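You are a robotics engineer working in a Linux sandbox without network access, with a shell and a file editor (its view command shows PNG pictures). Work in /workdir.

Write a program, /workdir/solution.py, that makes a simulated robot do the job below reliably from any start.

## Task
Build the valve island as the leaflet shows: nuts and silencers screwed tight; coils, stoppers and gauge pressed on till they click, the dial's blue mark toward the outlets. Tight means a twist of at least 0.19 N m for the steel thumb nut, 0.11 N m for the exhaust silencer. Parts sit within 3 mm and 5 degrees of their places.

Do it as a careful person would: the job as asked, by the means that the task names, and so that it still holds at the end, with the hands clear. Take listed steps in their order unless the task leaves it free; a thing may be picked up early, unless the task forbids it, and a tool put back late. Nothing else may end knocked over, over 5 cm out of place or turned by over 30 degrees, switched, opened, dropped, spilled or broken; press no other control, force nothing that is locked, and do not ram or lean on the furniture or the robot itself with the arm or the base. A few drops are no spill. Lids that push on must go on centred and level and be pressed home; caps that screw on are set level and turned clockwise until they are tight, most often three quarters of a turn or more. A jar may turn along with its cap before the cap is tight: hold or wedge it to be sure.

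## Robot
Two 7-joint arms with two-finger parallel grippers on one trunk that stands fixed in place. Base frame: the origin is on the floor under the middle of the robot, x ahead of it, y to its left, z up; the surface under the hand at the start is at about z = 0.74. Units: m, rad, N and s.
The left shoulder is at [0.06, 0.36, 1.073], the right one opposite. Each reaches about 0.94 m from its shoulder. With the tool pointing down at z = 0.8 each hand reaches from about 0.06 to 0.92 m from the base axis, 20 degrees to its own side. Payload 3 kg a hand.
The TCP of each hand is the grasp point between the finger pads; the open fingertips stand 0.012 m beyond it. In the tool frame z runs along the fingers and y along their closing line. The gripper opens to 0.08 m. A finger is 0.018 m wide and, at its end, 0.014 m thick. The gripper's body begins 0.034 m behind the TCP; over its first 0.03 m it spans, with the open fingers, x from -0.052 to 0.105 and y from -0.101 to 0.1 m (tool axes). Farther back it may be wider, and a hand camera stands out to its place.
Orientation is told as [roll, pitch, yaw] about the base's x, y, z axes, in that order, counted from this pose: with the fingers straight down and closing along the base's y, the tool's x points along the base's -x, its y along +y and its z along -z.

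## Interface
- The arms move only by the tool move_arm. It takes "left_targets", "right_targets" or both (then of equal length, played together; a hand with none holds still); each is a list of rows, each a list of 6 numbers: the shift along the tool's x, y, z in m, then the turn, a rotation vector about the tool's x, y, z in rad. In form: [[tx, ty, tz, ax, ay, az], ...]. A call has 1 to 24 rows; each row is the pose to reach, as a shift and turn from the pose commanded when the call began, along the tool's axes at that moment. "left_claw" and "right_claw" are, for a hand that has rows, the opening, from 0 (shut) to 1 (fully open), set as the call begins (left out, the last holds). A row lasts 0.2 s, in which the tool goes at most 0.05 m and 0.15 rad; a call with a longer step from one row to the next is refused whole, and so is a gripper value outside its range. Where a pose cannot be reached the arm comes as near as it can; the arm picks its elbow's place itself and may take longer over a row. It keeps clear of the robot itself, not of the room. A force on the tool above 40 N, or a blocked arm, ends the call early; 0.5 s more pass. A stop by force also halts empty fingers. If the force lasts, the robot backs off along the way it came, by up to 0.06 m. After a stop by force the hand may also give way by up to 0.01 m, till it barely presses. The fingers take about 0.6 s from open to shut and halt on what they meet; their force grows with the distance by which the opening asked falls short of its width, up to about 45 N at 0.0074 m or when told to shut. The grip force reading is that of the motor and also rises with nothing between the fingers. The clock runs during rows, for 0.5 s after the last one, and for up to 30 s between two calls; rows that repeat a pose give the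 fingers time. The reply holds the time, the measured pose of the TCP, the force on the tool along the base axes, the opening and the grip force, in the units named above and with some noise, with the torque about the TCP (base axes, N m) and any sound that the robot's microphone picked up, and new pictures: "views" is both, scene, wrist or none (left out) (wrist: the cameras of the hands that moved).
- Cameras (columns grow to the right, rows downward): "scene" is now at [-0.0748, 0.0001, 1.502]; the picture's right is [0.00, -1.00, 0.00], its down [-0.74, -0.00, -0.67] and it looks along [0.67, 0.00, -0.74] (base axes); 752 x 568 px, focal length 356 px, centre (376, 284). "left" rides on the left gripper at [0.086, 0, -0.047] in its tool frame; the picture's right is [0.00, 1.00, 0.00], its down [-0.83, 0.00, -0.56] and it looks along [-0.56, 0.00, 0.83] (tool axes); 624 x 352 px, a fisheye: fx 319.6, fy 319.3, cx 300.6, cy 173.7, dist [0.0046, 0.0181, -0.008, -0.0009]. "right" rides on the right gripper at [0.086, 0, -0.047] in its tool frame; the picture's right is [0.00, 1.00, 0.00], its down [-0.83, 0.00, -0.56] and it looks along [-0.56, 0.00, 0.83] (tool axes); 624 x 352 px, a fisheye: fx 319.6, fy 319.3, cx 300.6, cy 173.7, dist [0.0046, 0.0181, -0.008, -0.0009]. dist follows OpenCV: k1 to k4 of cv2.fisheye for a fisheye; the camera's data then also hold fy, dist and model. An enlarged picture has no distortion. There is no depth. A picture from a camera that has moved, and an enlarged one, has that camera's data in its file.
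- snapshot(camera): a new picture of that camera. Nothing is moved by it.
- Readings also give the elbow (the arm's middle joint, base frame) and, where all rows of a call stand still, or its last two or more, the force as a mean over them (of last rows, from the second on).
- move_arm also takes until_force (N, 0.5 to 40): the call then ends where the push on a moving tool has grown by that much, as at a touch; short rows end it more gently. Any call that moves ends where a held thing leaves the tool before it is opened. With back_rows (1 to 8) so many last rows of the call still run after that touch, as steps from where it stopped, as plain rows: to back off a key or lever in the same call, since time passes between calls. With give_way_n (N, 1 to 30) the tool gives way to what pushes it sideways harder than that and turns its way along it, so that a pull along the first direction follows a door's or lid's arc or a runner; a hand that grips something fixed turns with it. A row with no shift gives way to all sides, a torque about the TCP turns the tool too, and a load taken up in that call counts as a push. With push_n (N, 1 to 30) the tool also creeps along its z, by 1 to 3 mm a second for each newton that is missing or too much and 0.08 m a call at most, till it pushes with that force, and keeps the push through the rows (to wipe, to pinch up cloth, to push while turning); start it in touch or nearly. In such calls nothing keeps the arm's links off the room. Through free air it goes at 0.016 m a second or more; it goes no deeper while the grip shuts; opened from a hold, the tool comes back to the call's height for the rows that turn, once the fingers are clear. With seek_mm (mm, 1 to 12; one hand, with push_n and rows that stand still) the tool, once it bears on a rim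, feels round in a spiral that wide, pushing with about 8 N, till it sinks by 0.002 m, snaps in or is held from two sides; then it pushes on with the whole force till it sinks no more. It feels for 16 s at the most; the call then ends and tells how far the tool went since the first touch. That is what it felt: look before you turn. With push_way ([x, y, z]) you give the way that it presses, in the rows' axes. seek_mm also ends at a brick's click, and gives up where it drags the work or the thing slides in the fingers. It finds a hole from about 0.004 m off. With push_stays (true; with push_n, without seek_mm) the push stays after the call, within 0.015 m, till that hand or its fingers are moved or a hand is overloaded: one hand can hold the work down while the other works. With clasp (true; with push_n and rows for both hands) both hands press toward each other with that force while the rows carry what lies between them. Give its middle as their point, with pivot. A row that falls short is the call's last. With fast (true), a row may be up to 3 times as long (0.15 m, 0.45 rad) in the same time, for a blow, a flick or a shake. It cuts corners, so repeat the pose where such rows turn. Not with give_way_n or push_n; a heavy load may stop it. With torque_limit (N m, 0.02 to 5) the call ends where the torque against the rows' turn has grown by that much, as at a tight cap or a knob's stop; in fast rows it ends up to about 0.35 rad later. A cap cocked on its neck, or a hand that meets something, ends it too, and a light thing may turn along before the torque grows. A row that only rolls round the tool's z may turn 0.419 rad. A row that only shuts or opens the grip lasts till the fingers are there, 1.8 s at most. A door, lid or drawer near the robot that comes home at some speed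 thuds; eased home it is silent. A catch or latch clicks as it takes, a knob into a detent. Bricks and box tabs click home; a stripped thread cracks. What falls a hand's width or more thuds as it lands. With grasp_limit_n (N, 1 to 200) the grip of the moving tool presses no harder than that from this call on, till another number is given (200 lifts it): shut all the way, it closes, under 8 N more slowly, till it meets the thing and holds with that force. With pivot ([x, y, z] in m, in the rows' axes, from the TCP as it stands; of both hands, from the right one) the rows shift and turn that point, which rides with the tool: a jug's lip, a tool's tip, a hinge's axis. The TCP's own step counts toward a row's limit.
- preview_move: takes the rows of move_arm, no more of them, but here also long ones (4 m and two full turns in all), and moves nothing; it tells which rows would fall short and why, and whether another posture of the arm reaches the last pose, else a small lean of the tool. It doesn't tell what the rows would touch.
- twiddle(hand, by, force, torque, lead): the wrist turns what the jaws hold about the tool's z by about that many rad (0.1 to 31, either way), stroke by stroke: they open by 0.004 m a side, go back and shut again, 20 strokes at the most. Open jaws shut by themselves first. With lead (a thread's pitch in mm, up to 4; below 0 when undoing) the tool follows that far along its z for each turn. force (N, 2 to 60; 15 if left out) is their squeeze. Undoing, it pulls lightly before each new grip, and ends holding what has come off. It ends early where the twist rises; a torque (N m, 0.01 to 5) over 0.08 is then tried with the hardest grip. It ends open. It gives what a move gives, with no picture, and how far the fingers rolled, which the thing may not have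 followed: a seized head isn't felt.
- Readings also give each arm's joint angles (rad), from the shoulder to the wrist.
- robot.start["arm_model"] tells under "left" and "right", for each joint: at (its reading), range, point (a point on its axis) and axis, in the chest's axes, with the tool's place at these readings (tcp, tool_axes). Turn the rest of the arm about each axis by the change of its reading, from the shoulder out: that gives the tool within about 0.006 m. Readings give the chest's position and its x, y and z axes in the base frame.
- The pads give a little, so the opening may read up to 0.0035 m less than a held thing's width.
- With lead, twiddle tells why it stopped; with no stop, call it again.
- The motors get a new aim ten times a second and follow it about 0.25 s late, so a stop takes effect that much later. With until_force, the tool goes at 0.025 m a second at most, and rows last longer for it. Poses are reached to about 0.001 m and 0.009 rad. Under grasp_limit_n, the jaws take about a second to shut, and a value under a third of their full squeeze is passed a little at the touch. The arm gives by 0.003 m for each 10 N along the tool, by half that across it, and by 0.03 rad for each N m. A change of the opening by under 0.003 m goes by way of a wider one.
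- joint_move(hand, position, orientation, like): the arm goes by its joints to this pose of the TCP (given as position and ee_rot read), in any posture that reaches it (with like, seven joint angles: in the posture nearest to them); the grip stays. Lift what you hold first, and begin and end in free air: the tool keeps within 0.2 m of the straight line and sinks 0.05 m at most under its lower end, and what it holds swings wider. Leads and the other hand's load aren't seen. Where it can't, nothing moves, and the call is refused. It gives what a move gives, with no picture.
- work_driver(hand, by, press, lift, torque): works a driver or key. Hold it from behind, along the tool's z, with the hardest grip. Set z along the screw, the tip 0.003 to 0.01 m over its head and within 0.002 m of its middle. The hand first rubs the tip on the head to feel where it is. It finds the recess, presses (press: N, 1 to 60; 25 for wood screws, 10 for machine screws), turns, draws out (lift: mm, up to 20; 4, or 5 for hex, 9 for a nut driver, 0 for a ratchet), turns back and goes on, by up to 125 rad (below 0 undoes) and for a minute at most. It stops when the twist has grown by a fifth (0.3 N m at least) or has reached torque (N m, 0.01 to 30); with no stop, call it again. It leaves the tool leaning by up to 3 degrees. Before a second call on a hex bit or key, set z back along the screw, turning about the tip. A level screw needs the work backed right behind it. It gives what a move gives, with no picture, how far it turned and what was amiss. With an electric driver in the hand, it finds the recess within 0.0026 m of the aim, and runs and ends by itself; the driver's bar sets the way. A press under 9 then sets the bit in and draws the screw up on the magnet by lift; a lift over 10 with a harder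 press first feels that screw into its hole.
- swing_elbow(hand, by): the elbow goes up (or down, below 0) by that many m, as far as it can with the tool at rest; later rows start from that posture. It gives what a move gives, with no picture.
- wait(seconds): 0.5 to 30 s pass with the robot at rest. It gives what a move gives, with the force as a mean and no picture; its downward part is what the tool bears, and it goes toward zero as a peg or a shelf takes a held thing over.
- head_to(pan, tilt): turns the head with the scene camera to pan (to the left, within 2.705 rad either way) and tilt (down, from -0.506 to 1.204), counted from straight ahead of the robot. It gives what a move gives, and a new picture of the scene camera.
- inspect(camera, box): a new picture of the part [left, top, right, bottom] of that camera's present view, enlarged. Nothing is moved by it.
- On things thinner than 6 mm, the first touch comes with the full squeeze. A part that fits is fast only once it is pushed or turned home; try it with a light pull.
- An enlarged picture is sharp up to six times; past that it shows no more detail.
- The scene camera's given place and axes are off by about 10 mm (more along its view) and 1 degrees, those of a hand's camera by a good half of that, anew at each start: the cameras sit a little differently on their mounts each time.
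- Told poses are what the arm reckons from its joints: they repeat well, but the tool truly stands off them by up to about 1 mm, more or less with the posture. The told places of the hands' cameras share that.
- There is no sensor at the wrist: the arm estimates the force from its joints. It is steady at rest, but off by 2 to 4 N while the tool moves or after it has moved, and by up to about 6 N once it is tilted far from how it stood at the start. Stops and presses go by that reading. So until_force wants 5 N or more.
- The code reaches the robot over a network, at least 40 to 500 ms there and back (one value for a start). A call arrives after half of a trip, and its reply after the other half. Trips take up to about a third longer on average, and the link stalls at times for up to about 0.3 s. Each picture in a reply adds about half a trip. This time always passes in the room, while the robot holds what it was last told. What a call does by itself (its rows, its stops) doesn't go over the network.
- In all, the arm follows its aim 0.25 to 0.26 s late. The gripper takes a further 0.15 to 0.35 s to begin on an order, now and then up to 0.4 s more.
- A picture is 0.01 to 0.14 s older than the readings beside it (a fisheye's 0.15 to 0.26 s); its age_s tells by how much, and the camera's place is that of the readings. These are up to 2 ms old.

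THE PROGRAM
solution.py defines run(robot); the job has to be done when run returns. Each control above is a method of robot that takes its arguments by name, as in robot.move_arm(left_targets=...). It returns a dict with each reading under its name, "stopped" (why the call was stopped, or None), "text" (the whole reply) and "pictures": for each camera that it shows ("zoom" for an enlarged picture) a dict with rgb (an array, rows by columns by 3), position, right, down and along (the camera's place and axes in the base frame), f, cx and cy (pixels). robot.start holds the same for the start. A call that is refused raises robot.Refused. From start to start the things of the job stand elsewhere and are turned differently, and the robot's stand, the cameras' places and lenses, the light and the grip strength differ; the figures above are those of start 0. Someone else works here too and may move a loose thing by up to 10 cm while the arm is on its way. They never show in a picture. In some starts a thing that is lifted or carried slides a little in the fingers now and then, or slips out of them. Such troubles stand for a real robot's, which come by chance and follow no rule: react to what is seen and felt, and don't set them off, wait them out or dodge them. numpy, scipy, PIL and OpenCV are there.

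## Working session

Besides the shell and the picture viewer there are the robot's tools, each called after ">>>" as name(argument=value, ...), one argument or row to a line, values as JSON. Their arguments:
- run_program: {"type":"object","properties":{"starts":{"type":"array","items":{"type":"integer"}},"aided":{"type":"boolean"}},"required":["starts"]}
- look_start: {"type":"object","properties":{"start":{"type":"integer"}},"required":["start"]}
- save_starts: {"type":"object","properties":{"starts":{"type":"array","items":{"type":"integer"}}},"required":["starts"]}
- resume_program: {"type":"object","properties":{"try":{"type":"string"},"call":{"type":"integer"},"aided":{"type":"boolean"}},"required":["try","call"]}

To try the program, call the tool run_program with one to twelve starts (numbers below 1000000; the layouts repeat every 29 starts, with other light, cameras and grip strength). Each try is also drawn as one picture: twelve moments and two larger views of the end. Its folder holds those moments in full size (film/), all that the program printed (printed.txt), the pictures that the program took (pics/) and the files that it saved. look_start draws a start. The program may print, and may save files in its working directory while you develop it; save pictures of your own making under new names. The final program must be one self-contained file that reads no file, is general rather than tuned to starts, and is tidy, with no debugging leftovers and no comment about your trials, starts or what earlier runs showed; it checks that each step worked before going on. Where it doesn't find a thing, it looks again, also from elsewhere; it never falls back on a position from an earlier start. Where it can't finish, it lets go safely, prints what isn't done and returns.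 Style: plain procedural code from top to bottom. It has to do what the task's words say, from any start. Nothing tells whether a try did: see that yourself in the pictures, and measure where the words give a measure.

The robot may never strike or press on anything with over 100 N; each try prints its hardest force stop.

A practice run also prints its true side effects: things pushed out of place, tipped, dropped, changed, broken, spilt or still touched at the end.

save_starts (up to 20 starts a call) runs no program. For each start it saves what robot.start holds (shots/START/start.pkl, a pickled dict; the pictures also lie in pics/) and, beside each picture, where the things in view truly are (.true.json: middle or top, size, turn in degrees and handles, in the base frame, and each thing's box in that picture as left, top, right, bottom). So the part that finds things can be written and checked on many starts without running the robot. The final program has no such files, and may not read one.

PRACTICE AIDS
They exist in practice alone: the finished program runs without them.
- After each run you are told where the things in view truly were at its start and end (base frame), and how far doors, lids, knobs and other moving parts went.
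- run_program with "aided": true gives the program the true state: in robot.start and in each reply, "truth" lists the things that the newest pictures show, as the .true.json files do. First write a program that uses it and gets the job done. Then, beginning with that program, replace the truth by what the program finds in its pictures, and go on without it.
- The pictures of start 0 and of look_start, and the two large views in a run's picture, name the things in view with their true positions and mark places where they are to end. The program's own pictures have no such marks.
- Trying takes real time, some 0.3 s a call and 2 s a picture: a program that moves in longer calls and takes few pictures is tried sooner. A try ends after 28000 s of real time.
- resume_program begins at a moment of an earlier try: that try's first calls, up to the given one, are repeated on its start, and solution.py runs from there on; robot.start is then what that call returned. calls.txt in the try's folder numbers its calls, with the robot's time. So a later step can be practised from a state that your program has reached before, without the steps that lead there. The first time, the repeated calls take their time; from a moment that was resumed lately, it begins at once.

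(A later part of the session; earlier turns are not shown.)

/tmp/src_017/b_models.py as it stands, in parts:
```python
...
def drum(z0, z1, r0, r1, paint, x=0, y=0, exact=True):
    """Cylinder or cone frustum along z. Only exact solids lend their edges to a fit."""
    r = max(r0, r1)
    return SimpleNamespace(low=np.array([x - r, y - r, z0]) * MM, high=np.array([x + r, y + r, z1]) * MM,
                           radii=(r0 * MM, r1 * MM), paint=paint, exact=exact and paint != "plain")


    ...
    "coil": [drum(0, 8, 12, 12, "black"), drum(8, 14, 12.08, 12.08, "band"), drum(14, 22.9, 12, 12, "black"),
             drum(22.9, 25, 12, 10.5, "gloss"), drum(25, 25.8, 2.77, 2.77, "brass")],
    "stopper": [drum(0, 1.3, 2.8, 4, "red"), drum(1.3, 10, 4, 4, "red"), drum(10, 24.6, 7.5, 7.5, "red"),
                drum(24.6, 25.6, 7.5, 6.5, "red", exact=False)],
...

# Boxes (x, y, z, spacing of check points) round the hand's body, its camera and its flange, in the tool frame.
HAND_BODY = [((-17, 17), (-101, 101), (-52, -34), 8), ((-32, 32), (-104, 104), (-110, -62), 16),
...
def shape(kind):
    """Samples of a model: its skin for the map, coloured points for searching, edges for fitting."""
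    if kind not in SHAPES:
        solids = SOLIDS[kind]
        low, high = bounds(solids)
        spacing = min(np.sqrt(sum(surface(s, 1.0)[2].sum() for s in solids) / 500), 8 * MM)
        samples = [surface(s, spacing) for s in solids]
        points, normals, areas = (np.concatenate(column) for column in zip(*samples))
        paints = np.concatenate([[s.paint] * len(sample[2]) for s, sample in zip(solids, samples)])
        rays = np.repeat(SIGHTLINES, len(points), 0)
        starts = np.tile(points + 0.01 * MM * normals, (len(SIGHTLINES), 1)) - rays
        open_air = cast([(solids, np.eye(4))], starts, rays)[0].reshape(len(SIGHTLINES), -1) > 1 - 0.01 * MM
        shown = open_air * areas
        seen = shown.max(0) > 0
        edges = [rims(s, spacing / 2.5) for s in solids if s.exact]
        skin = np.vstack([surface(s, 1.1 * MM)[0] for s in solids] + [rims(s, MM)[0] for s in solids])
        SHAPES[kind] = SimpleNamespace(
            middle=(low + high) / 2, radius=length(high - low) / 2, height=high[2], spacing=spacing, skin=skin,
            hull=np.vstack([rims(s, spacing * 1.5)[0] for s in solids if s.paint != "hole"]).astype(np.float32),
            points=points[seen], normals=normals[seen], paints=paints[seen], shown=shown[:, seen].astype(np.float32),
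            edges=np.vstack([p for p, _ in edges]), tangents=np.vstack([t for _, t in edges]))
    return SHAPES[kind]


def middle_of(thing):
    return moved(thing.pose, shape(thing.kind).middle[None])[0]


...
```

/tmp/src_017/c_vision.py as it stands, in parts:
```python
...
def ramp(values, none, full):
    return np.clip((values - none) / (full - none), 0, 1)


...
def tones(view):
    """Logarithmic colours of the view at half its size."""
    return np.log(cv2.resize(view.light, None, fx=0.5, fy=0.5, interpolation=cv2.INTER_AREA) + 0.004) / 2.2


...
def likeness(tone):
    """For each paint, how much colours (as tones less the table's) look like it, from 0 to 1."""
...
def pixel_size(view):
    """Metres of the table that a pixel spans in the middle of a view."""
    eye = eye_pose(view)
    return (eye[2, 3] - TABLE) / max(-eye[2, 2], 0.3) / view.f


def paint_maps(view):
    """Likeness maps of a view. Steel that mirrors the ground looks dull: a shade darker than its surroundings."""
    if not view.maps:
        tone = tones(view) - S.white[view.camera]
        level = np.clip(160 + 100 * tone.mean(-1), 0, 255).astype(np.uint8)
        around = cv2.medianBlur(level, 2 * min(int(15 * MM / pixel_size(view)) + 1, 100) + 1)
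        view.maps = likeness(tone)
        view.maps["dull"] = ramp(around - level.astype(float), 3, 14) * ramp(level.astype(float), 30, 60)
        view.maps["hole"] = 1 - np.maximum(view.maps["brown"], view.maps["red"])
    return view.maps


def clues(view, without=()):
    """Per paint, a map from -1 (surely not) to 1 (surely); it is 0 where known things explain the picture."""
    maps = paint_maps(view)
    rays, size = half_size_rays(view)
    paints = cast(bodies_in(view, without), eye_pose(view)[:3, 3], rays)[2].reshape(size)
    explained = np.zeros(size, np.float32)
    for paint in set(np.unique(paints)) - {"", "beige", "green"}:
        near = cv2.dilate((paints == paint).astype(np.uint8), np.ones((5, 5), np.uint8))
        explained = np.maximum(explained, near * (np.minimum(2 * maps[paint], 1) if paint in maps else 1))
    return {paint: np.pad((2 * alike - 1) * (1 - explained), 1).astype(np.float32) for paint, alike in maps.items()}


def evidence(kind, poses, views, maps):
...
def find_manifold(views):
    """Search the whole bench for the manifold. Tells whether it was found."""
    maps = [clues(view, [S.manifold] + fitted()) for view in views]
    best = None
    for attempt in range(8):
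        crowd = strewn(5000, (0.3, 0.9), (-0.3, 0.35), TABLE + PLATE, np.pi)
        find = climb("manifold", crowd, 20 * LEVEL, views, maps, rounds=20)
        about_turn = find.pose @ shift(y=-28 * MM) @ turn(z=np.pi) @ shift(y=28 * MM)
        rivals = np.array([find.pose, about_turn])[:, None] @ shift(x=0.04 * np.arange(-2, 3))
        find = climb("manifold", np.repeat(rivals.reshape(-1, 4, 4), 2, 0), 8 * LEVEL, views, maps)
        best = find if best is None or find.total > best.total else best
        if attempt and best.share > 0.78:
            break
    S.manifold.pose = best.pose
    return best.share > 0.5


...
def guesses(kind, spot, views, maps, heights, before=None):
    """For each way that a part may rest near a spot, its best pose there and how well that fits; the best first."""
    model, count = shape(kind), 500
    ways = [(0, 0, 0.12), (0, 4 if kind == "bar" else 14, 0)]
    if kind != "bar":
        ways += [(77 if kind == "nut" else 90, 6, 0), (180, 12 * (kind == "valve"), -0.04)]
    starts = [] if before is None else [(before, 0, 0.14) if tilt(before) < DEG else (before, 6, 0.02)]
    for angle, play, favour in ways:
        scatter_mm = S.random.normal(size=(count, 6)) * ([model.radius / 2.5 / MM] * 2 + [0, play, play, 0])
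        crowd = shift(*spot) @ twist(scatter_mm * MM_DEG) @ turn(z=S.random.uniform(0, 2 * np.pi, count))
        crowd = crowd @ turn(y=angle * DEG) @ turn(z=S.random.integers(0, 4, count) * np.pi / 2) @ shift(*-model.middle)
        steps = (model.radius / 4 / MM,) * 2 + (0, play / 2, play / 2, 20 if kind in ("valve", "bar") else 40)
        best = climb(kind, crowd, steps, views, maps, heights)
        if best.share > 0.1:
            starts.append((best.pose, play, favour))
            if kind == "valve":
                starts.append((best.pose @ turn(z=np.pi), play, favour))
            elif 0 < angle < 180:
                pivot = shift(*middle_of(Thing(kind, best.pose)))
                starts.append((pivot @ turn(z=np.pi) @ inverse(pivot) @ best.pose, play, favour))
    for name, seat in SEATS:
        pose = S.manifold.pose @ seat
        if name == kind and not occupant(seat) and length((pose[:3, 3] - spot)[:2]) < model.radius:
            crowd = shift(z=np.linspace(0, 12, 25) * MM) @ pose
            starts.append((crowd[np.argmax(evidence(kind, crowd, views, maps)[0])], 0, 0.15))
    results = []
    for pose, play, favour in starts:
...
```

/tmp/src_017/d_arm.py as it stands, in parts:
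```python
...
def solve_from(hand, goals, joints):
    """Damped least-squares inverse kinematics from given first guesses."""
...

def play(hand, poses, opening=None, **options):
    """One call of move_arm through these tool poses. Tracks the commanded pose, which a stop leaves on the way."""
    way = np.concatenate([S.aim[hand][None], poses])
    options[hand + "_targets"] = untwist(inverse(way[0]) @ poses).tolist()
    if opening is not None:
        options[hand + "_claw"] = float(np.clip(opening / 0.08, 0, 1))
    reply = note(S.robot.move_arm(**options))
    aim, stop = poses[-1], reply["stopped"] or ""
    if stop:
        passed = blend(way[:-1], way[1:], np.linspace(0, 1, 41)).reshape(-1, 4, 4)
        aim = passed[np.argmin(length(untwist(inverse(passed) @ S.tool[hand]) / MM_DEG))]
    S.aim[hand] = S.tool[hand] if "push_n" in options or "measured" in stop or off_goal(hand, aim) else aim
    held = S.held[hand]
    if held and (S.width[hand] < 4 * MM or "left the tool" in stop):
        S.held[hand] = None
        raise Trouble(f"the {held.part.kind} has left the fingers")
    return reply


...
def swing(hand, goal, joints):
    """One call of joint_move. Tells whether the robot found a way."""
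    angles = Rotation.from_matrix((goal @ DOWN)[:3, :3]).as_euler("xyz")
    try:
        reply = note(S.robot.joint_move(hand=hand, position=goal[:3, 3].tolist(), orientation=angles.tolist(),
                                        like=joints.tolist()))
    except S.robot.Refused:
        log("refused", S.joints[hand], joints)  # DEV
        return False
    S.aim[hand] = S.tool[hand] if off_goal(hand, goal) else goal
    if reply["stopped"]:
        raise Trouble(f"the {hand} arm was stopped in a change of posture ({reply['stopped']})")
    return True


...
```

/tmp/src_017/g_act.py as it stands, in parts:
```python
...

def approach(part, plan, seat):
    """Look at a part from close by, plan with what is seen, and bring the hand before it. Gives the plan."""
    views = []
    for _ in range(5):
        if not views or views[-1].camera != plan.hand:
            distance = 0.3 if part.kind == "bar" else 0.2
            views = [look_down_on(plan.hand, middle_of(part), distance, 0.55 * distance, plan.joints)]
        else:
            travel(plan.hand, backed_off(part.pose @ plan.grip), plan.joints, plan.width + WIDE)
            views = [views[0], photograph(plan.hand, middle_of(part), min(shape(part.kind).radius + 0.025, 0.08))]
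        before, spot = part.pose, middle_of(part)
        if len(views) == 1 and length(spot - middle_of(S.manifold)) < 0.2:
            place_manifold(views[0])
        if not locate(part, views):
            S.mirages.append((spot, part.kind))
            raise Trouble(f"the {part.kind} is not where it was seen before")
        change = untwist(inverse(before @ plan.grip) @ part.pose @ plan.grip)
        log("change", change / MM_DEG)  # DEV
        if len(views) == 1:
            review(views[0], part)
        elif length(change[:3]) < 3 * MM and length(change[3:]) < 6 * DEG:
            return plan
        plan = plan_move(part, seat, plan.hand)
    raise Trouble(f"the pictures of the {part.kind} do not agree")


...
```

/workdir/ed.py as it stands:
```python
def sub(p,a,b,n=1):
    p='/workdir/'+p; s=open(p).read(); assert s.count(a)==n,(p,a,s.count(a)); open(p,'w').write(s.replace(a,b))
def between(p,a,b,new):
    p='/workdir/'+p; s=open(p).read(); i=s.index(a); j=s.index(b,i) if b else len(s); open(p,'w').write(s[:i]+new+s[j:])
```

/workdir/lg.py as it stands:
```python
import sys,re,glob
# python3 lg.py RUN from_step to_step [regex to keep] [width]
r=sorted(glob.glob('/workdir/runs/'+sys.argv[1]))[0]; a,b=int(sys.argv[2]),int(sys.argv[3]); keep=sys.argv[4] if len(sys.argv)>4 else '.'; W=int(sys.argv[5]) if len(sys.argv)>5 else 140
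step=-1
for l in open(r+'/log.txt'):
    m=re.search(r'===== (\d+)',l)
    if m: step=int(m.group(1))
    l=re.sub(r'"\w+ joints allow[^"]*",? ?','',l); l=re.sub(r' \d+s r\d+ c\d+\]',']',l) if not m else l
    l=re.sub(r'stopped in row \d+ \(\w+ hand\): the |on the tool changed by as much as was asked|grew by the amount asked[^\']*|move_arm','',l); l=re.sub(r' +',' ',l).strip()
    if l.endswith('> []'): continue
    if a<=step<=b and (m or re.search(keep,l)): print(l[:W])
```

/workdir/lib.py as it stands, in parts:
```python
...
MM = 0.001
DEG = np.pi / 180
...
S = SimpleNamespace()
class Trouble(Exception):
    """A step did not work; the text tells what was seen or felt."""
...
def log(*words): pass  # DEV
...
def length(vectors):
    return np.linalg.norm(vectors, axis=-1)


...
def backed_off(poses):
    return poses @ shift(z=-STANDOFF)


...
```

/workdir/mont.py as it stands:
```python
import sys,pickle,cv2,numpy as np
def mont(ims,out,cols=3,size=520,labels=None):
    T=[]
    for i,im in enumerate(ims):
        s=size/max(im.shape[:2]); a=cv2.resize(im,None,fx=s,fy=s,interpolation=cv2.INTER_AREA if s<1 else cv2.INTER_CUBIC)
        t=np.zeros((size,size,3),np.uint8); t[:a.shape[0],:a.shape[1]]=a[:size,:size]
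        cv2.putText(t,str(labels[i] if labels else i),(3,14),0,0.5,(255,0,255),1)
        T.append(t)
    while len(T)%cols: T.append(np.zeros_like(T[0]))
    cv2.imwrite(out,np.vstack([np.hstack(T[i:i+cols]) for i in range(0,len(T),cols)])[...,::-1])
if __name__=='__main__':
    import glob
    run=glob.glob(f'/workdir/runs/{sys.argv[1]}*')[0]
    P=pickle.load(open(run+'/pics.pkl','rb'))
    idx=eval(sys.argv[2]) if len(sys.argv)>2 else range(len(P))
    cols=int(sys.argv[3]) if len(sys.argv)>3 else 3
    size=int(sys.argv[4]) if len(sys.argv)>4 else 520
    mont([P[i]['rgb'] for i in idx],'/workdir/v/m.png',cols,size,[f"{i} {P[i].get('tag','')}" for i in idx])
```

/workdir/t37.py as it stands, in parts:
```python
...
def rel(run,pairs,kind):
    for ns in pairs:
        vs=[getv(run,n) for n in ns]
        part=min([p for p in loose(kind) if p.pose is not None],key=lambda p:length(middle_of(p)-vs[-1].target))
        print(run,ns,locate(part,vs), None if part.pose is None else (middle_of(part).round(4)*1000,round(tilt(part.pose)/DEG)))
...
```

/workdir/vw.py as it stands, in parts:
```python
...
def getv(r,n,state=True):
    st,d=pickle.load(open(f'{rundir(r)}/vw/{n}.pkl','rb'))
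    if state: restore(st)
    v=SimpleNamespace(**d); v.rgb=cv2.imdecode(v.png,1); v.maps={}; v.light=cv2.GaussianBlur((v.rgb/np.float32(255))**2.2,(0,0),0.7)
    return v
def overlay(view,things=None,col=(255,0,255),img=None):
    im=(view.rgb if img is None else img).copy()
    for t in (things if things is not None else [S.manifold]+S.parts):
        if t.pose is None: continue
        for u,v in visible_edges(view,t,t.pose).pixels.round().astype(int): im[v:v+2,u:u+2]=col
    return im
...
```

View /workdir/v/m.png

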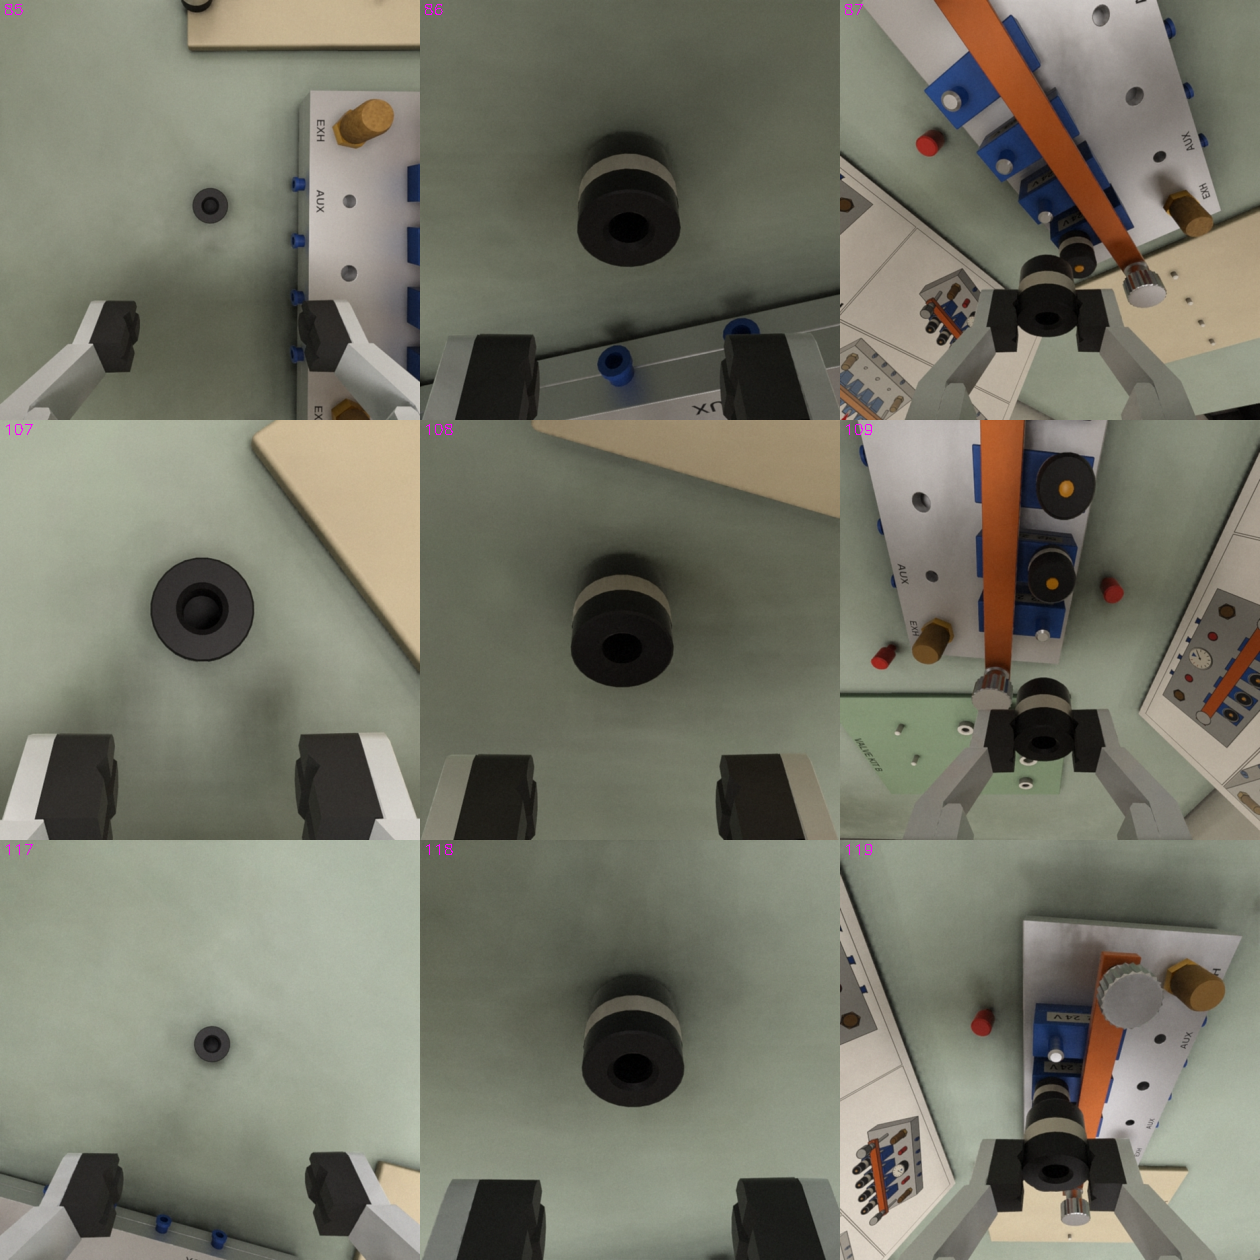

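```bash
cd /workdir; python3 lg.py 018_start14 -1 8 'locate|last view|TROUBLE|plan|shut|change' 135 | grep -B4 -A2 TROUBLE | head -60; echo; python3 lg.py 018_start15 -1 18 'locate|last view|TROUBLE|plan' 135 | grep -B3 -A1 TROUBLE
```

```text
[104 v32] last view 0.74 0.79
[104 v32] change [ 0.34 -0.07 0.66 -0.4 0.4 -0.59]
[104 v32] plan valve right fit 0.71 [0.4271, -0.0656, 0.7622] [ 0. 0. -22. -0. -0. -180.]
[107 v32] shut valve 0.056
[109 v32] TROUBLE the valve has left the fingers
[119 v37] locate valve [0.6564, -0.1563, 0.7884] 168:0.62/0.63/1.56 168:0.61/0.63/1.55 0:0.67/0.23/1.27 0:0.72/0.16/1.26
[119 v37] last view 0.62 0.55
[119 v37] change [ -0.66 1.47 0.94 -3.52 -169. 5.27]
[121 v38] locate valve [0.656, -0.1547, 0.7859] 23:0.40/0.24/1.24 25:0.37/0.25/1.19 160:0.40/0.29/1.12 160:0.38/0.29/1.11
[121 v38] last view 0.18 0.27
[121 v38] TROUBLE the valve is not where it was seen before
[149 v52] TROUBLE no picture shows a loose valve
[165 v62] locate valve [0.6576, -0.1588, 0.8042] 34:0.51/0.48/1.44 0:0.67/0.33/1.30 0:0.67/0.29/1.28 109:0.61/0.50/1.25
[165 v62] last view 0.5 0.5
--
[173 v64] last view 0.25 0.55
[173 v64] change [-0.2 -0.02 -0.33 0.5 0.01 0.4 ]
[173 v64] plan valve right stage 1.64 [0.6598, -0.1557, 0.8031] [ 0. 0. -19.8 7.85 7.85 -89.75]
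[176 v64] shut valve 0.0238
[178 v64] TROUBLE the valve has left the fingers
[186 v68] locate valve [0.5062, -0.5144, 0.7629] 0:0.95/0.86/2.00 0:0.95/0.88/2.00 0:0.81/0.68/1.65 10:0.77/0.60/1.50
[186 v68] last view 0.95 0.89
--
[272 v83] last view 0.91 0.65
[272 v83] change [ 0.3 0.27 0.79 -0. 0. -0. ]
[272 v83] plan nut right fit 0.6 [0.7679, -0.2741, 0.7596] [ 0. 0. -20.4 -0. -0. -130.56]
[275 v83] shut nut 0.0
[275 v83] TROUBLE the fingers shut to 0 mm on the nut
[283 v87] locate nut [0.6861, -0.294, 0.7605] 0:0.93/0.97/2.05 0:0.95/0.97/2.05 16:0.91/0.64/1.63 180:0.97/0.56/1.52
[283 v87] last view 0.93 0.97

[121 v35 266s r455 c83] ===== 5 nut [-102. -14. 38.]
[126 v36] locate nut [0.6745, -0.1443, 0.7525] 180:0.05/0.57/1.07 0:-0.05/0.98/0.64 44:0.05/0.29/0.57
[126 v36] last view 0.06 0.57
[126 v36] TROUBLE the nut is not where it was seen before
[132 v40] locate nut [0.8441, -0.2993, 0.7525] 0:0.95/0.97/2.03 0:0.97/0.94/2.00 16:0.96/0.66/1.66 180:0.97/0.58/1.50
--
[180 v45 421s r707 c117] ===== 6 nut [102. -14. 38.]
[193 v52] locate nut [0.6747, -0.1438, 0.7524] 180:0.09/0.56/1.38 46:0.08/0.31/0.80 0:-0.06/0.95/0.50 71:0.03/0.20/0.44
[193 v52] last view 0.09 0.57
[193 v52] TROUBLE the nut is not where it was seen before
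[209 v62] locate nut [0.6746, -0.1438, 0.7524] 0:0.22/1.00/1.91 0:0.18/0.99/1.79 14:0.24/0.64/1.57 180:0.27/0.57/1.53
--
[556 v105] locate stopper [0.7907, -0.0799, 0.7528] 0:0.92/0.87/1.99 0:0.94/0.85/1.97 0:0.92/0.99/1.96 180:0.68/0.23/0.93
[556 v105] last view 0.93 0.97
[556 v105] plan stopper right fit 1.36 [0.7909, -0.0803, 0.7533] [ 0. 0. -27.2 0. -0. 51.23]
[561 v105] TROUBLE the stopper has left the fingers
[575 v110] locate stopper [0.7426, -0.0468, 0.7509] 78:0.88/0.81/1.81 55:0.79/0.76/1.64 0:0.94/0.39/1.12 180:0.96/0.38/0.97
[575 v110] last view 0.88 0.81
[579 v111] locate stopper [0.747, -0.0476, 0.7475] 56:0.15/0.50/1.50 77:0.12/0.42/1.26 78:0.12/0.39/1.24 77:-0.19/0.13/-1.41
[579 v111] last view -1.0 0.0
[579 v111] TROUBLE the stopper is not where it was seen before
[587 v115] locate stopper [0.7965, -0.0679, 0.7504] 78:0.90/0.80/1.80 28:0.88/0.54/1.28 0:0.94/0.43/1.15 78:0.56/0.45/1.07
```

```bash
cd /workdir; cat > two.py <<'EOF'
from vw import *
ims=[];names=[]
for a in sys.argv[3:]:
    r,ns=a.split(':')
    for n in ns.split(','):
        raw=n.endswith('r'); v=getv(r,int(n.rstrip('r'))); ims.append(v.rgb if raw else overlay(v)); names.append(r.split('start')[-1]+':'+n)
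mont(ims,'/workdir/v/m.png',int(sys.argv[1]),int(sys.argv[2]),names)
EOF
python3 two.py 4 380 018_start14:36r,37r,61r,62r,63r,82r 018_start15:35r,51r,61r,109r,110r,114r
```

```text
(no output)
```

View /workdir/v/m.png

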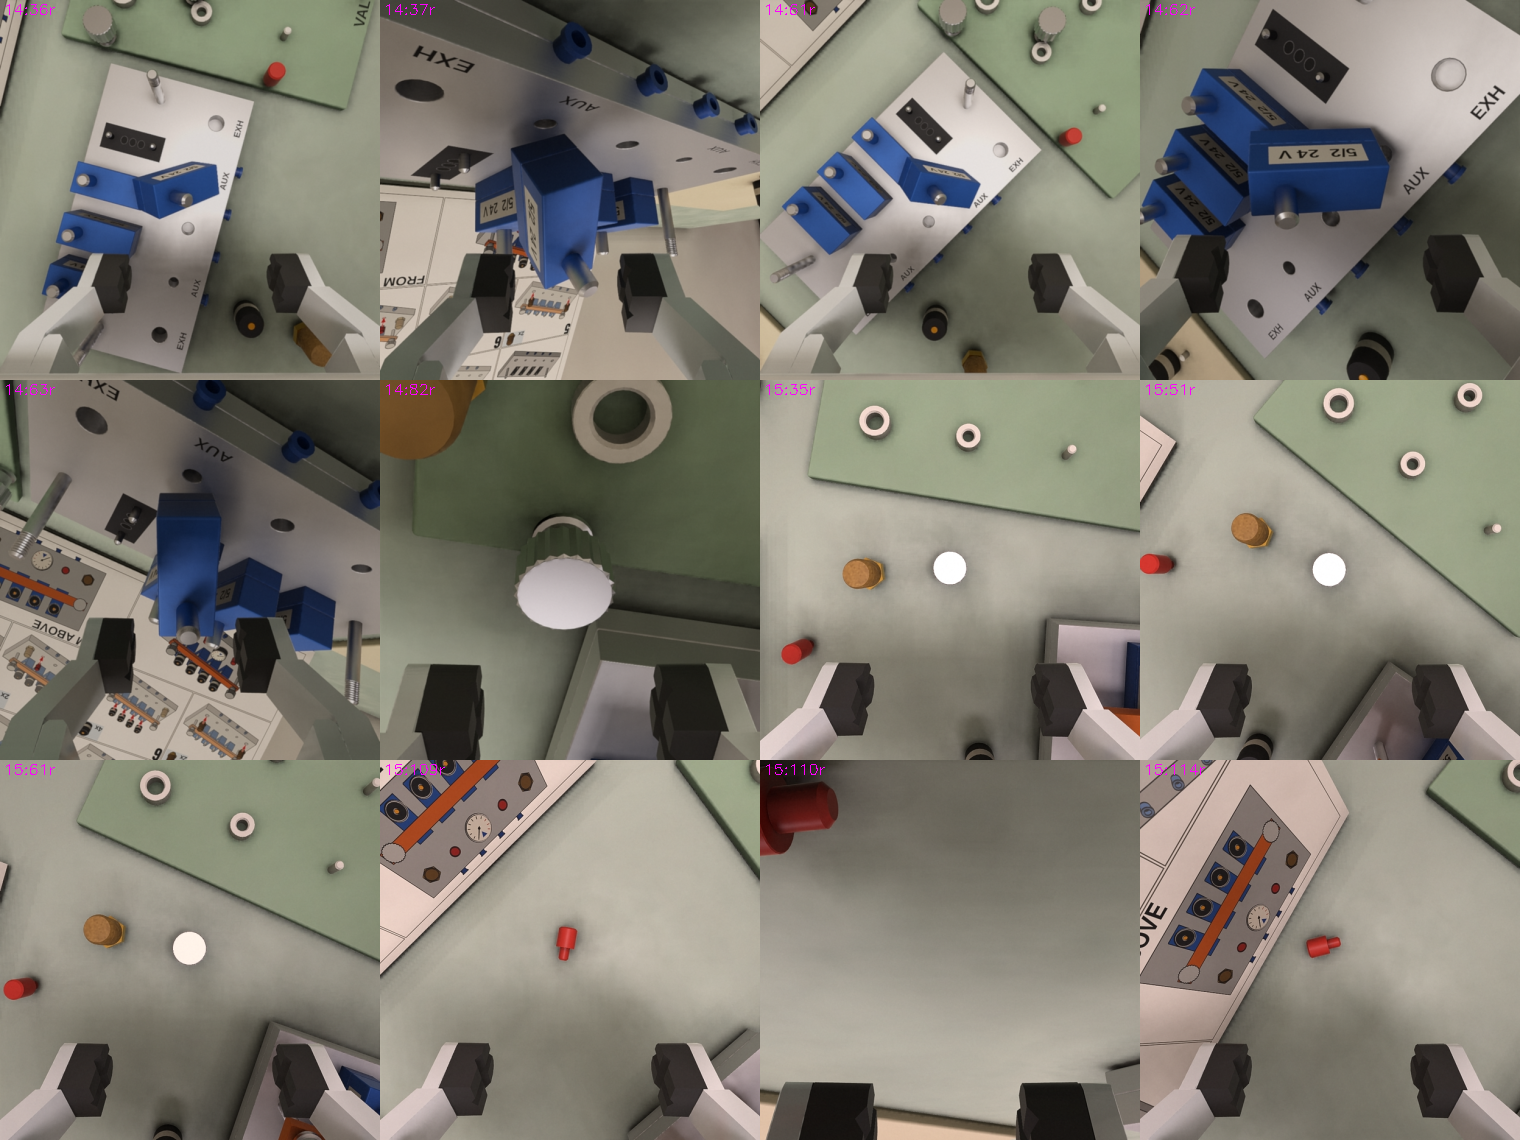

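```bash
cd /workdir; cat > strokes.py <<'EOF'
import glob,re,sys
for r in sorted(sum((glob.glob('runs/'+p+'*') for p in sys.argv[1:]),[])):
    out=[];cur=None
    for l in open(r+'/log.txt'):
        m=re.search(r'===== (\d+) (\w+)',l)
        if m and m.group(2) in('nut','silencer'): out.append(' |'+m.group(2)[0]+m.group(1)+':')
        m=re.search(r'stroke ([\d.]+) (\S+) (\w+)',l)
        if m: out.append(f" {m.group(1)[1:]}{'+' if m.group(3)=='True' else '-'}")
    g=max(float(x) for x in re.findall(r', (\d+\.\d)\)\]',open(r+'/log.txt').read()))
    print(r[5:].replace('_start',':'),g,''.join(out))
EOF
python3 strokes.py 017 018
```

```text
017:16 21.7  |n5: |n6: .45- .3+ .25+ |n7: .45- .3+ .25+ |n8: .45- .3+ .25- .2- .2+ |s9: .2+ .2+ |s10: .2+ .2+
017:3 26.7  |n5: |n6: .45+ .3+ |n7: .45- .3- .25+ .2+ |n8: .45- .3+ .25+ |s9: .2+ .2+ |s10: .2+ .2+
017:4 39.9  |n5: |n6: .45- .3+ .25+ |n7: .45- .3+ .25+ |n8: .45- .3+ .25+ |s9: .2+ .2+ |s10: .2+ .2+
017:5 41.7  |n5: |n6: .45+ .3+ |n7: .45- .3+ .25+ |n8: .45+ .3+ |s9: .2+ .2+ |s10: .2+ .2+
017:7 43.8  |n5: |n6: .45+ .3+ |n7: .45+ .3+ |n8: .45+ .3+ |s9: .2+ .2+ |s10: .2+ .2+
017:9 34.6  |n5: |n6: .45+ .3+ |n7: .45- .3+ .25+ |n8: .45+ .3+ |s9: .2+ .2+ |s10: .2+ .2+
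018:11 22.0  |n5: |n6: .45- .3+ .25+ |n7: .45- .3- .25- .2- .2+ .2+ |n8: .45- .3- .25+ .2+ |s9: .2+ .2+ |s10: .2+ .2+
018:13 30.7  |n5: |n6: .45+ .3- .25+ |n7: .45- .3+ .25+ |n8: .45- .3+ .25+ |s9: .2+ .2+ |s10: .2+ .2+
018:14 30.7  |n5: |n6: .45+ .3+ |n7: .45- .3+ .25+ |n8: .45+ .3+ |s9: .2+ .2+ |s10: .2+ .2+
018:15 45.7  |n5: |n6: .45+ .3+ |n7: .45- .3+ .25+ |n8: .45+ .3+ |s9: .2+ .2+ |s10: .2+ .2+
018:17 29.6  |n5: |n6: .45- .3- .25+ .2+ |n7: .45- .3+ .25+ |n8: .45- .3+ .25+ |s9: .2+ .2+ |s10: .2+ .2+
018:18 27.7  |n5: |n6: .45+ .3+ |n7: .45+ .3+ |n8: .45- .3+ .25+ |s9: .2+ .2+ |s10: .2+ .2+
```

```bash
cd /workdir; grep -l crack runs/01[78]*/log.txt; grep -ho "heard: [a-z ,]*" runs/01[78]*/log.txt | sort | uniq -c; cat > e1.py <<'EOF'
from ed import *
# coil: the dot tells which way up it is
sub('src/b_models.py','''             drum(22.9, 25, 12, 10.5, "gloss"), drum(25, 25.8, 2.77, 2.77, "brass")],
''','''             drum(22.9, 25, 12, 10.5, "gloss"), drum(25, 25.8, 2.77, 2.77, "brass"),
             drum(-0.05, 0, 11.9, 11.9, "gloss", exact=False),
             drum(25.8, 25.85, 1.5, 1.5, "dot", exact=False), drum(-0.1, -0.05, 1.5, 1.5, "no dot", exact=False)],
''')
sub('src/b_models.py','''# Boxes (x, y, z, spacing of check points)''','''# Only its small orange dot tells a coil's top from its foot, so those spots count many times their area.
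TELLTALES, TELLTALE_WEIGHT = ("dot", "no dot"), 25

# Boxes (x, y, z, spacing of check points)''')
sub('src/b_models.py','''        shown = open_air * areas
''','''        shown = open_air * areas * np.where(np.isin(paints, TELLTALES), TELLTALE_WEIGHT, 1)
''')
between('src/c_vision.py','def paint_maps(view):','def clues(view','''def paint_maps(view):
    """Likeness maps of a view.

    Steel that mirrors a lamp is blown out to white; where it mirrors the ground it looks dull, a shade darker
    than its surroundings.
    """
    if not view.maps:
        raw = tones(view)
        tone = raw - S.white[view.camera]
        level = np.clip(160 + 100 * tone.mean(-1), 0, 255).astype(np.uint8)
        around = cv2.medianBlur(level, 2 * min(int(15 * MM / pixel_size(view)) + 1, 100) + 1)
        maps = view.maps = likeness(tone)
        glare = ramp(raw.max(-1), -0.03, -0.01) * ramp(raw.min(-1), -0.25, -0.15)
        for paint in ("steel", "white", "dial"):
            maps[paint] = np.maximum(maps[paint], glare)
        maps["dull"] = ramp(around - level.astype(float), 3, 14) * ramp(level.astype(float), 30, 60)
        maps["hole"] = 1 - np.maximum(maps["brown"], maps["red"])
        orange = np.maximum.reduce([maps["brass"], maps["orange"], maps["brown"]]).astype(np.float32)
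        maps["dot"] = cv2.dilate(orange, np.ones((2 * int(0.4 * MM / pixel_size(view)) + 3,) * 2, np.uint8))
        maps["no dot"] = 1 - maps["dot"]
    return view.maps


''')
# leaning against the island
sub('src/c_vision.py','''    starts = [] if before is None else''','''    if length((spot - middle_of(S.manifold))[:2]) < 0.16:
        ways.append((20 if kind == "bar" else 42, 16, -0.04))
    starts = [] if before is None else''')
sub('src/c_vision.py','''            elif 0 < angle < 180:
''','''            elif 60 < angle < 180:
''')
# reach after the last look
sub('src/g_act.py','''        elif length(change[:3]) < 3 * MM and length(change[3:]) < 6 * DEG:
            return plan
''','''        elif length(change[:3]) < 3 * MM and length(change[3:]) < 6 * DEG and within_reach(part, plan):
            return plan
''')
sub('src/g_act.py','''def approach(part, plan, seat):''','''def within_reach(part, plan):
    """Whether the planned posture still reaches a part as it is now seen."""
    goal = part.pose @ plan.grip
    return solve_from(plan.hand, np.array([goal, backed_off(goal)]), np.tile(plan.joints, (2, 1)))[1].all()


def approach(part, plan, seat):''')
# a part that leaves the fingers in a joint move
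sub('src/d_arm.py','''    held = S.held[hand]
    if held and (S.width[hand] < 4 * MM or "left the tool" in stop):
        S.held[hand] = None
        raise Trouble(f"the {held.part.kind} has left the fingers")
    return reply
''','''    check_grip(hand, stop)
    return reply
''')
sub('src/d_arm.py','''def play(hand, poses, opening=None, **options):''','''def check_grip(hand, stop):
    """After a move, make sure that the hand still has what it held."""
    held = S.held[hand]
    if held and (S.width[hand] < 4 * MM or "left the tool" in stop):
        S.held[hand] = None
        raise Trouble(f"the {held.part.kind} has left the fingers")


def play(hand, poses, opening=None, **options):''')
sub('src/d_arm.py','''    if reply["stopped"]:
        raise Trouble(f"the {hand} arm was stopped in a change''','''    check_grip(hand, reply["stopped"] or "")
    if reply["stopped"]:
        raise Trouble(f"the {hand} arm was stopped in a change''')
sub('src/h_job.py','''    for attempt in range(8):
        try:''','''    for attempt in range(12):
        try:''')
EOF
python3 e1.py; rm e1.py; python3 build.py hooks; cat > t38.py <<'EOF'
from t37 import *
rel('018_start18',[(85,),(85,86),(106,),(106,107),(117,),(117,118),(95,),(95,96),(99,),(99,100),(102,103)],'coil')
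rel('018_start15',[(35,),(51,),(61,)],'nut')
rel('018_start14',[(36,),(36,37),(61,),(61,62)],'valve')
EOF
python3 t38.py | grep -v 'last view' | cut -c1-170
```

```text
      2 heard: pop
    312 heard: snap
      4 heard: thud
locate coil [0.55 0.1  0.75] 180:0.86/1.00/1.96 0:0.28/0.60/1.04 0:0.25/0.60/1.03 0:0.27/0.61/0.92
018_start18 (85,) True (array([548.2,  96.8, 752.9]), 180)
locate coil [0.55 0.1  0.75] 180:0.87/0.52/1.48 0:0.40/0.40/1.01 0:0.41/0.40/0.99 1:0.40/0.52/0.98
018_start18 (85, 86) True (array([548.3,  97. , 751.2]), 180)
locate coil [0.49 0.42 0.75] 180:0.89/1.00/1.98 180:0.92/1.00/1.96 0:0.32/0.58/1.04 2:0.31/0.58/0.92
018_start18 (106,) True (array([492.6, 420.9, 752.3]), 180)
locate coil [0.49 0.42 0.75] 180:0.89/0.74/1.76 180:0.90/0.74/1.70 0:0.31/0.42/0.89 2:0.29/0.42/0.75
018_start18 (106, 107) True (array([492.7, 421.7, 751.1]), 180)
locate coil [0.48 0.07 0.75] 180:0.86/1.00/2.01 180:0.87/1.00/1.96 0:0.29/0.59/1.05 0:0.28/0.61/0.93
018_start18 (117,) True (array([481.4,  74.3, 752.9]), 180)
locate coil [0.48 0.07 0.75] 180:0.89/0.57/1.53 5:0.42/0.51/0.99 0:0.41/0.36/0.96 0:0.41/0.35/0.93
018_start18 (117, 118) True (array([481.3,  74.6, 751.6]), 180)
locate coil [0.54 0.25 0.76] 0:0.80/0.93/2.04 0:0.78/0.93/2.00 1:0.82/0.93/1.93 62:0.17/0.22/0.48
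018_start18 (95,) True (array([539.3, 250.3, 760.7]), 0)
locate coil [0.54 0.25 0.76] 0:0.86/0.80/1.92 0:0.86/0.79/1.91 1:0.84/0.76/1.75 180:0.25/0.46/0.70
018_start18 (95, 96) True (array([539.3, 250.3, 760. ]), 0)
locate coil [0.8  0.48 0.75] 91:0.76/0.79/1.79 180:0.61/0.28/1.09 95:0.43/0.37/0.97 92:0.42/0.36/0.92
018_start18 (99,) True (array([799.2, 480.3, 751.8]), 90)
locate coil [0.8  0.48 0.75] 90:0.77/0.63/1.65 90:0.73/0.62/1.59 92:0.34/0.49/0.93 180:0.28/0.17/0.51
018_start18 (99, 100) True (array([798.4, 480.2, 751.1]), 90)
locate coil [0.66 0.43 0.76] 2:0.85/0.72/1.70 0:0.85/0.59/1.70 0:0.87/0.56/1.68 180:0.38/0.47/0.86
018_start18 (102, 103) True (array([655.5, 433.2, 760.1]), 2)
locate nut [ 0.67 -0.14  0.75] 0:0.89/0.98/2.03 0:0.90/0.96/2.00 13:0.85/0.62/1.56 180:0.96/0.57/1.53
018_start15 (35,) True (array([ 674.5, -143.7,  752.4]), 0)
locate nut [ 0.67 -0.14  0.75] 0:0.90/0.96/2.01 0:0.87/0.95/2.01 15:0.89/0.61/1.54 180:0.94/0.56/1.52
018_start15 (51,) True (array([ 674.3, -143.7,  752.4]), 0)
locate nut [ 0.67 -0.14  0.75] 0:0.92/0.99/2.07 0:0.91/0.98/2.03 14:0.91/0.63/1.63 180:0.96/0.58/1.54
018_start15 (61,) True (array([ 674.3, -143.9,  752.3]), 0)
locate valve [ 0.66 -0.16  0.79] 24:0.54/0.25/1.22 0:0.66/0.23/1.20 0:0.72/0.16/1.19 23:0.51/0.29/1.19
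018_start14 (36,) False None
locate valve [ 0.66 -0.15  0.79] 40:0.37/0.61/1.61 40:0.36/0.52/1.46 56:0.32/0.18/1.07 150:0.36/0.19/1.05
018_start14 (36, 37) True (array([ 659.1, -155.4,  802.8]), 40)
locate valve [ 0.66 -0.16  0.8 ] 158:0.60/0.57/1.51 34:0.49/0.49/1.47 158:0.56/0.57/1.44 26:0.50/0.33/1.33
018_start14 (61,) True (array([ 656.2, -154.6,  783.9]), 158)
locate valve [ 0.66 -0.16  0.8 ] 40:0.53/0.79/1.75 40:0.52/0.70/1.65 38:0.54/0.52/1.53 27:0.46/0.24/1.13
018_start14 (61, 62) True (array([ 659.8, -155.9,  802.7]), 40)
```

```bash
cd /workdir; grep -n -B6 -A6 "move_arm.*heard: pop" runs/01[78]*/log.txt | sed -E 's/ [0-9]+s r[0-9]+ c[0-9]+\]/]/; s/runs\///; s/log.txt//' | cut -c1-220; grep -c "" runs/01[78]*/log.txt | head -0; grep -n "heard: pop" runs/01[78]*/log.txt | cut -c1-200
```

```text
017_start5/-425-[468 v70]   at [-0.06  0.14 17.02  0.11 -0.05 15.01] []
017_start5/-426-[469 v70]    > move_arm ['heard: snap', 'stopped in row 6 (left hand): the force on the tool changed by as much as was asked', ([0.9, 0.3, 0.7], 0.11, 41.0)]
017_start5/-427-[469 v70]   at [ 0.13 -0.37  3.82  0.17  0.2  15.12] ['heard: snap']
017_start5/-428-[470 v70]    > move_arm ['the left tool went since the first touch: [-0.0007, 0.0002, -0.0002]', 'stopped in row 2 (left hand): it sank and bears again, or is held from two sides; the commanded pose is no
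017_start5/-429-[470 v70]   at [ 0.6  -0.46  3.52 -0.27  0.74 14.03] ['heard: snap']
017_start5/-430-[470 v70]   at [ 0.6  -0.46  3.52 -0.27  0.74 14.03] ['heard: snap']
017_start5/:431:[471 v70]    > move_arm ['heard: pop']
017_start5/-432-[471 v70] led 0.39 True True
017_start5/-433-[473 v71] manifold left 0.72 [ 0.02  0.32  0.33 -0.02 -0.05 -0.04]
017_start5/-434-[473 v71]   slid? 0.44 0.64 [-0.45 -0.78  2.61  0.01  0.23  0.  ]
017_start5/-435-[473 v71]   slid? 0.64 0.65 [-0.5  -0.73  2.65  0.01  0.18  0.  ]
017_start5/-436-[473 v71] hold 0.64 0.65 [-0.45 -0.78  2.61  0.01  0.23  0.  ]
017_start5/-437-[474 v71]    > move_arm [([0.9, -1.1, -1.3], 0.0, 41.1)]
--
018_start15/-717-[690 v137]   at [ 0.45  0.51 14.48 -0.03 -0.24  0.11] []
018_start15/-718-[691 v137]    > move_arm ['heard: snap', 'stopped in row 5 (left hand): the force on the tool changed by as much as was asked', ([0.8, -1.3, -2.6], -0.03, 44.9)]
018_start15/-719-[691 v137]   at [-0.74  0.79 -0.02  0.08  0.1   0.23] ['heard: snap']
018_start15/-720-[691 v137]   at [-0.74  0.79 -0.02  0.08  0.1   0.23] ['heard: snap']
018_start15/-721-[691 v137]   at [-0.74  0.79 -0.02  0.08  0.1   0.23] ['heard: snap']
018_start15/-722-[692 v137]    > move_arm ['stopped in row 3 (left hand): the force on the tool changed by as much as was asked', ([-0.1, -1.3, -0.3], -0.07, 44.8)]
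018_start15/:723:[693 v137]    > move_arm ['heard: pop']
018_start15/-724-[695 v138] manifold left 0.72 [-0.39 -0.24  0.39 -0.15 -0.13  0.14]
018_start15/-725-[695 v138] seated gauge 1.1 -0.0 [-0.05  0.77 -0.38 -0.24  0.01 -0.42]
018_start15/-726-[697 v138] led 0.19 True True
018_start15/-727-[698 v138] END 513 MB
runs/017_start5/log.txt:431:[471 v70 962s r1663 c112]    > move_arm ['heard: pop']
runs/018_start15/log.txt:723:[693 v137 1524s r2576 c344]    > move_arm ['heard: pop']
```

```bash
cd /workdir; sed -n '700,727p' runs/018_start15/log.txt | sed -E 's/ r[0-9]+ c[0-9]+\]/]/' | cut -c1-200; grep -n "40 N" runs/018_start15/log.txt | cut -c1-200; grep -h "heard: pop" runs/01[0-6]*/log.txt | grep move_arm | cut -c1-160; python3 two.py 2 700 018_start15:136r,137r
```

```text
[680 v135 1499s]   last view 0.81 1.0
[680 v135 1499s] change [ 0.75  0.66  0.55  0.02  0.08 -0.35]
[680 v135 1499s] led 0.12 True True
[682 v136 1503s] locate gauge [0.6426, 0.1075, 0.758] 0:0.84/0.98/2.12 0:0.84/0.98/2.10 1:0.84/0.99/1.99
[682 v136 1503s]   last view 0.88 0.94
[682 v136 1503s] change [-0.07 -0.2  -0.92  0.    0.   -0.03]
[682 v136 1503s] plan gauge left fit 1.27 [0.6425, 0.1074, 0.7589] [  0.     0.   -28.6   -0.    -0.   -90.95]
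[683 v136 1506s]    > move_arm [([0.6, 0.1, 1.2], -0.12, 0.0)]
[684 v136 1508s]    > move_arm [([0.2, -1.1, 0.1], -0.08, 0.0)]
[685 v136 1510s] shut gauge 0.0392
[686 v136 1512s] led 0.31 True True
[688 v137 1515s] manifold left 0.83 [ 0.77  0.3  -0.28 -0.05 -0.11 -0.22]
[688 v137 1515s]   slid? 0.89 0.87 [-0.57  0.1   0.35  0.03 -0.01 -0.  ]
[688 v137 1515s]   slid? 0.89 0.87 [-0.66  0.09  0.4   0.03 -0.04 -0.  ]
[688 v137 1515s] hold 0.89 0.48 [-0.37  0.12  0.25  0.01  0.04 -0.09]
[689 v137 1519s]    > move_arm [([-0.4, 1.4, -0.4], -0.04, 45.4)]
[690 v137 1520s]    > move_arm [([-0.2, 0.8, 1.1], -0.08, 44.9)]
[690 v137 1520s]   at [ 0.45  0.51 14.48 -0.03 -0.24  0.11] []
[691 v137 1522s]    > move_arm ['heard: snap', 'stopped in row 5 (left hand): the force on the tool changed by as much as was asked', ([0.8, -1.3, -2.6], -0.03, 44.9)]
[691 v137 1522s]   at [-0.74  0.79 -0.02  0.08  0.1   0.23] ['heard: snap']
[691 v137 1522s]   at [-0.74  0.79 -0.02  0.08  0.1   0.23] ['heard: snap']
[691 v137 1522s]   at [-0.74  0.79 -0.02  0.08  0.1   0.23] ['heard: snap']
[692 v137 1523s]    > move_arm ['stopped in row 3 (left hand): the force on the tool changed by as much as was asked', ([-0.1, -1.3, -0.3], -0.07, 44.8)]
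[693 v137 1524s]    > move_arm ['heard: pop']
[695 v138 1526s] manifold left 0.72 [-0.39 -0.24  0.39 -0.15 -0.13  0.14]
[695 v138 1526s] seated gauge 1.1 -0.0 [-0.05  0.77 -0.38 -0.24  0.01 -0.42]
[697 v138 1530s] led 0.19 True True
[698 v138 1534s] END 513 MB
192:[143 v42 331s r570 c114]    > move_arm ['stopped in row 4 (right hand): the force on the tool passed its limit at 40 N (the readings are from after the stop); the commanded pose is now the measure
```

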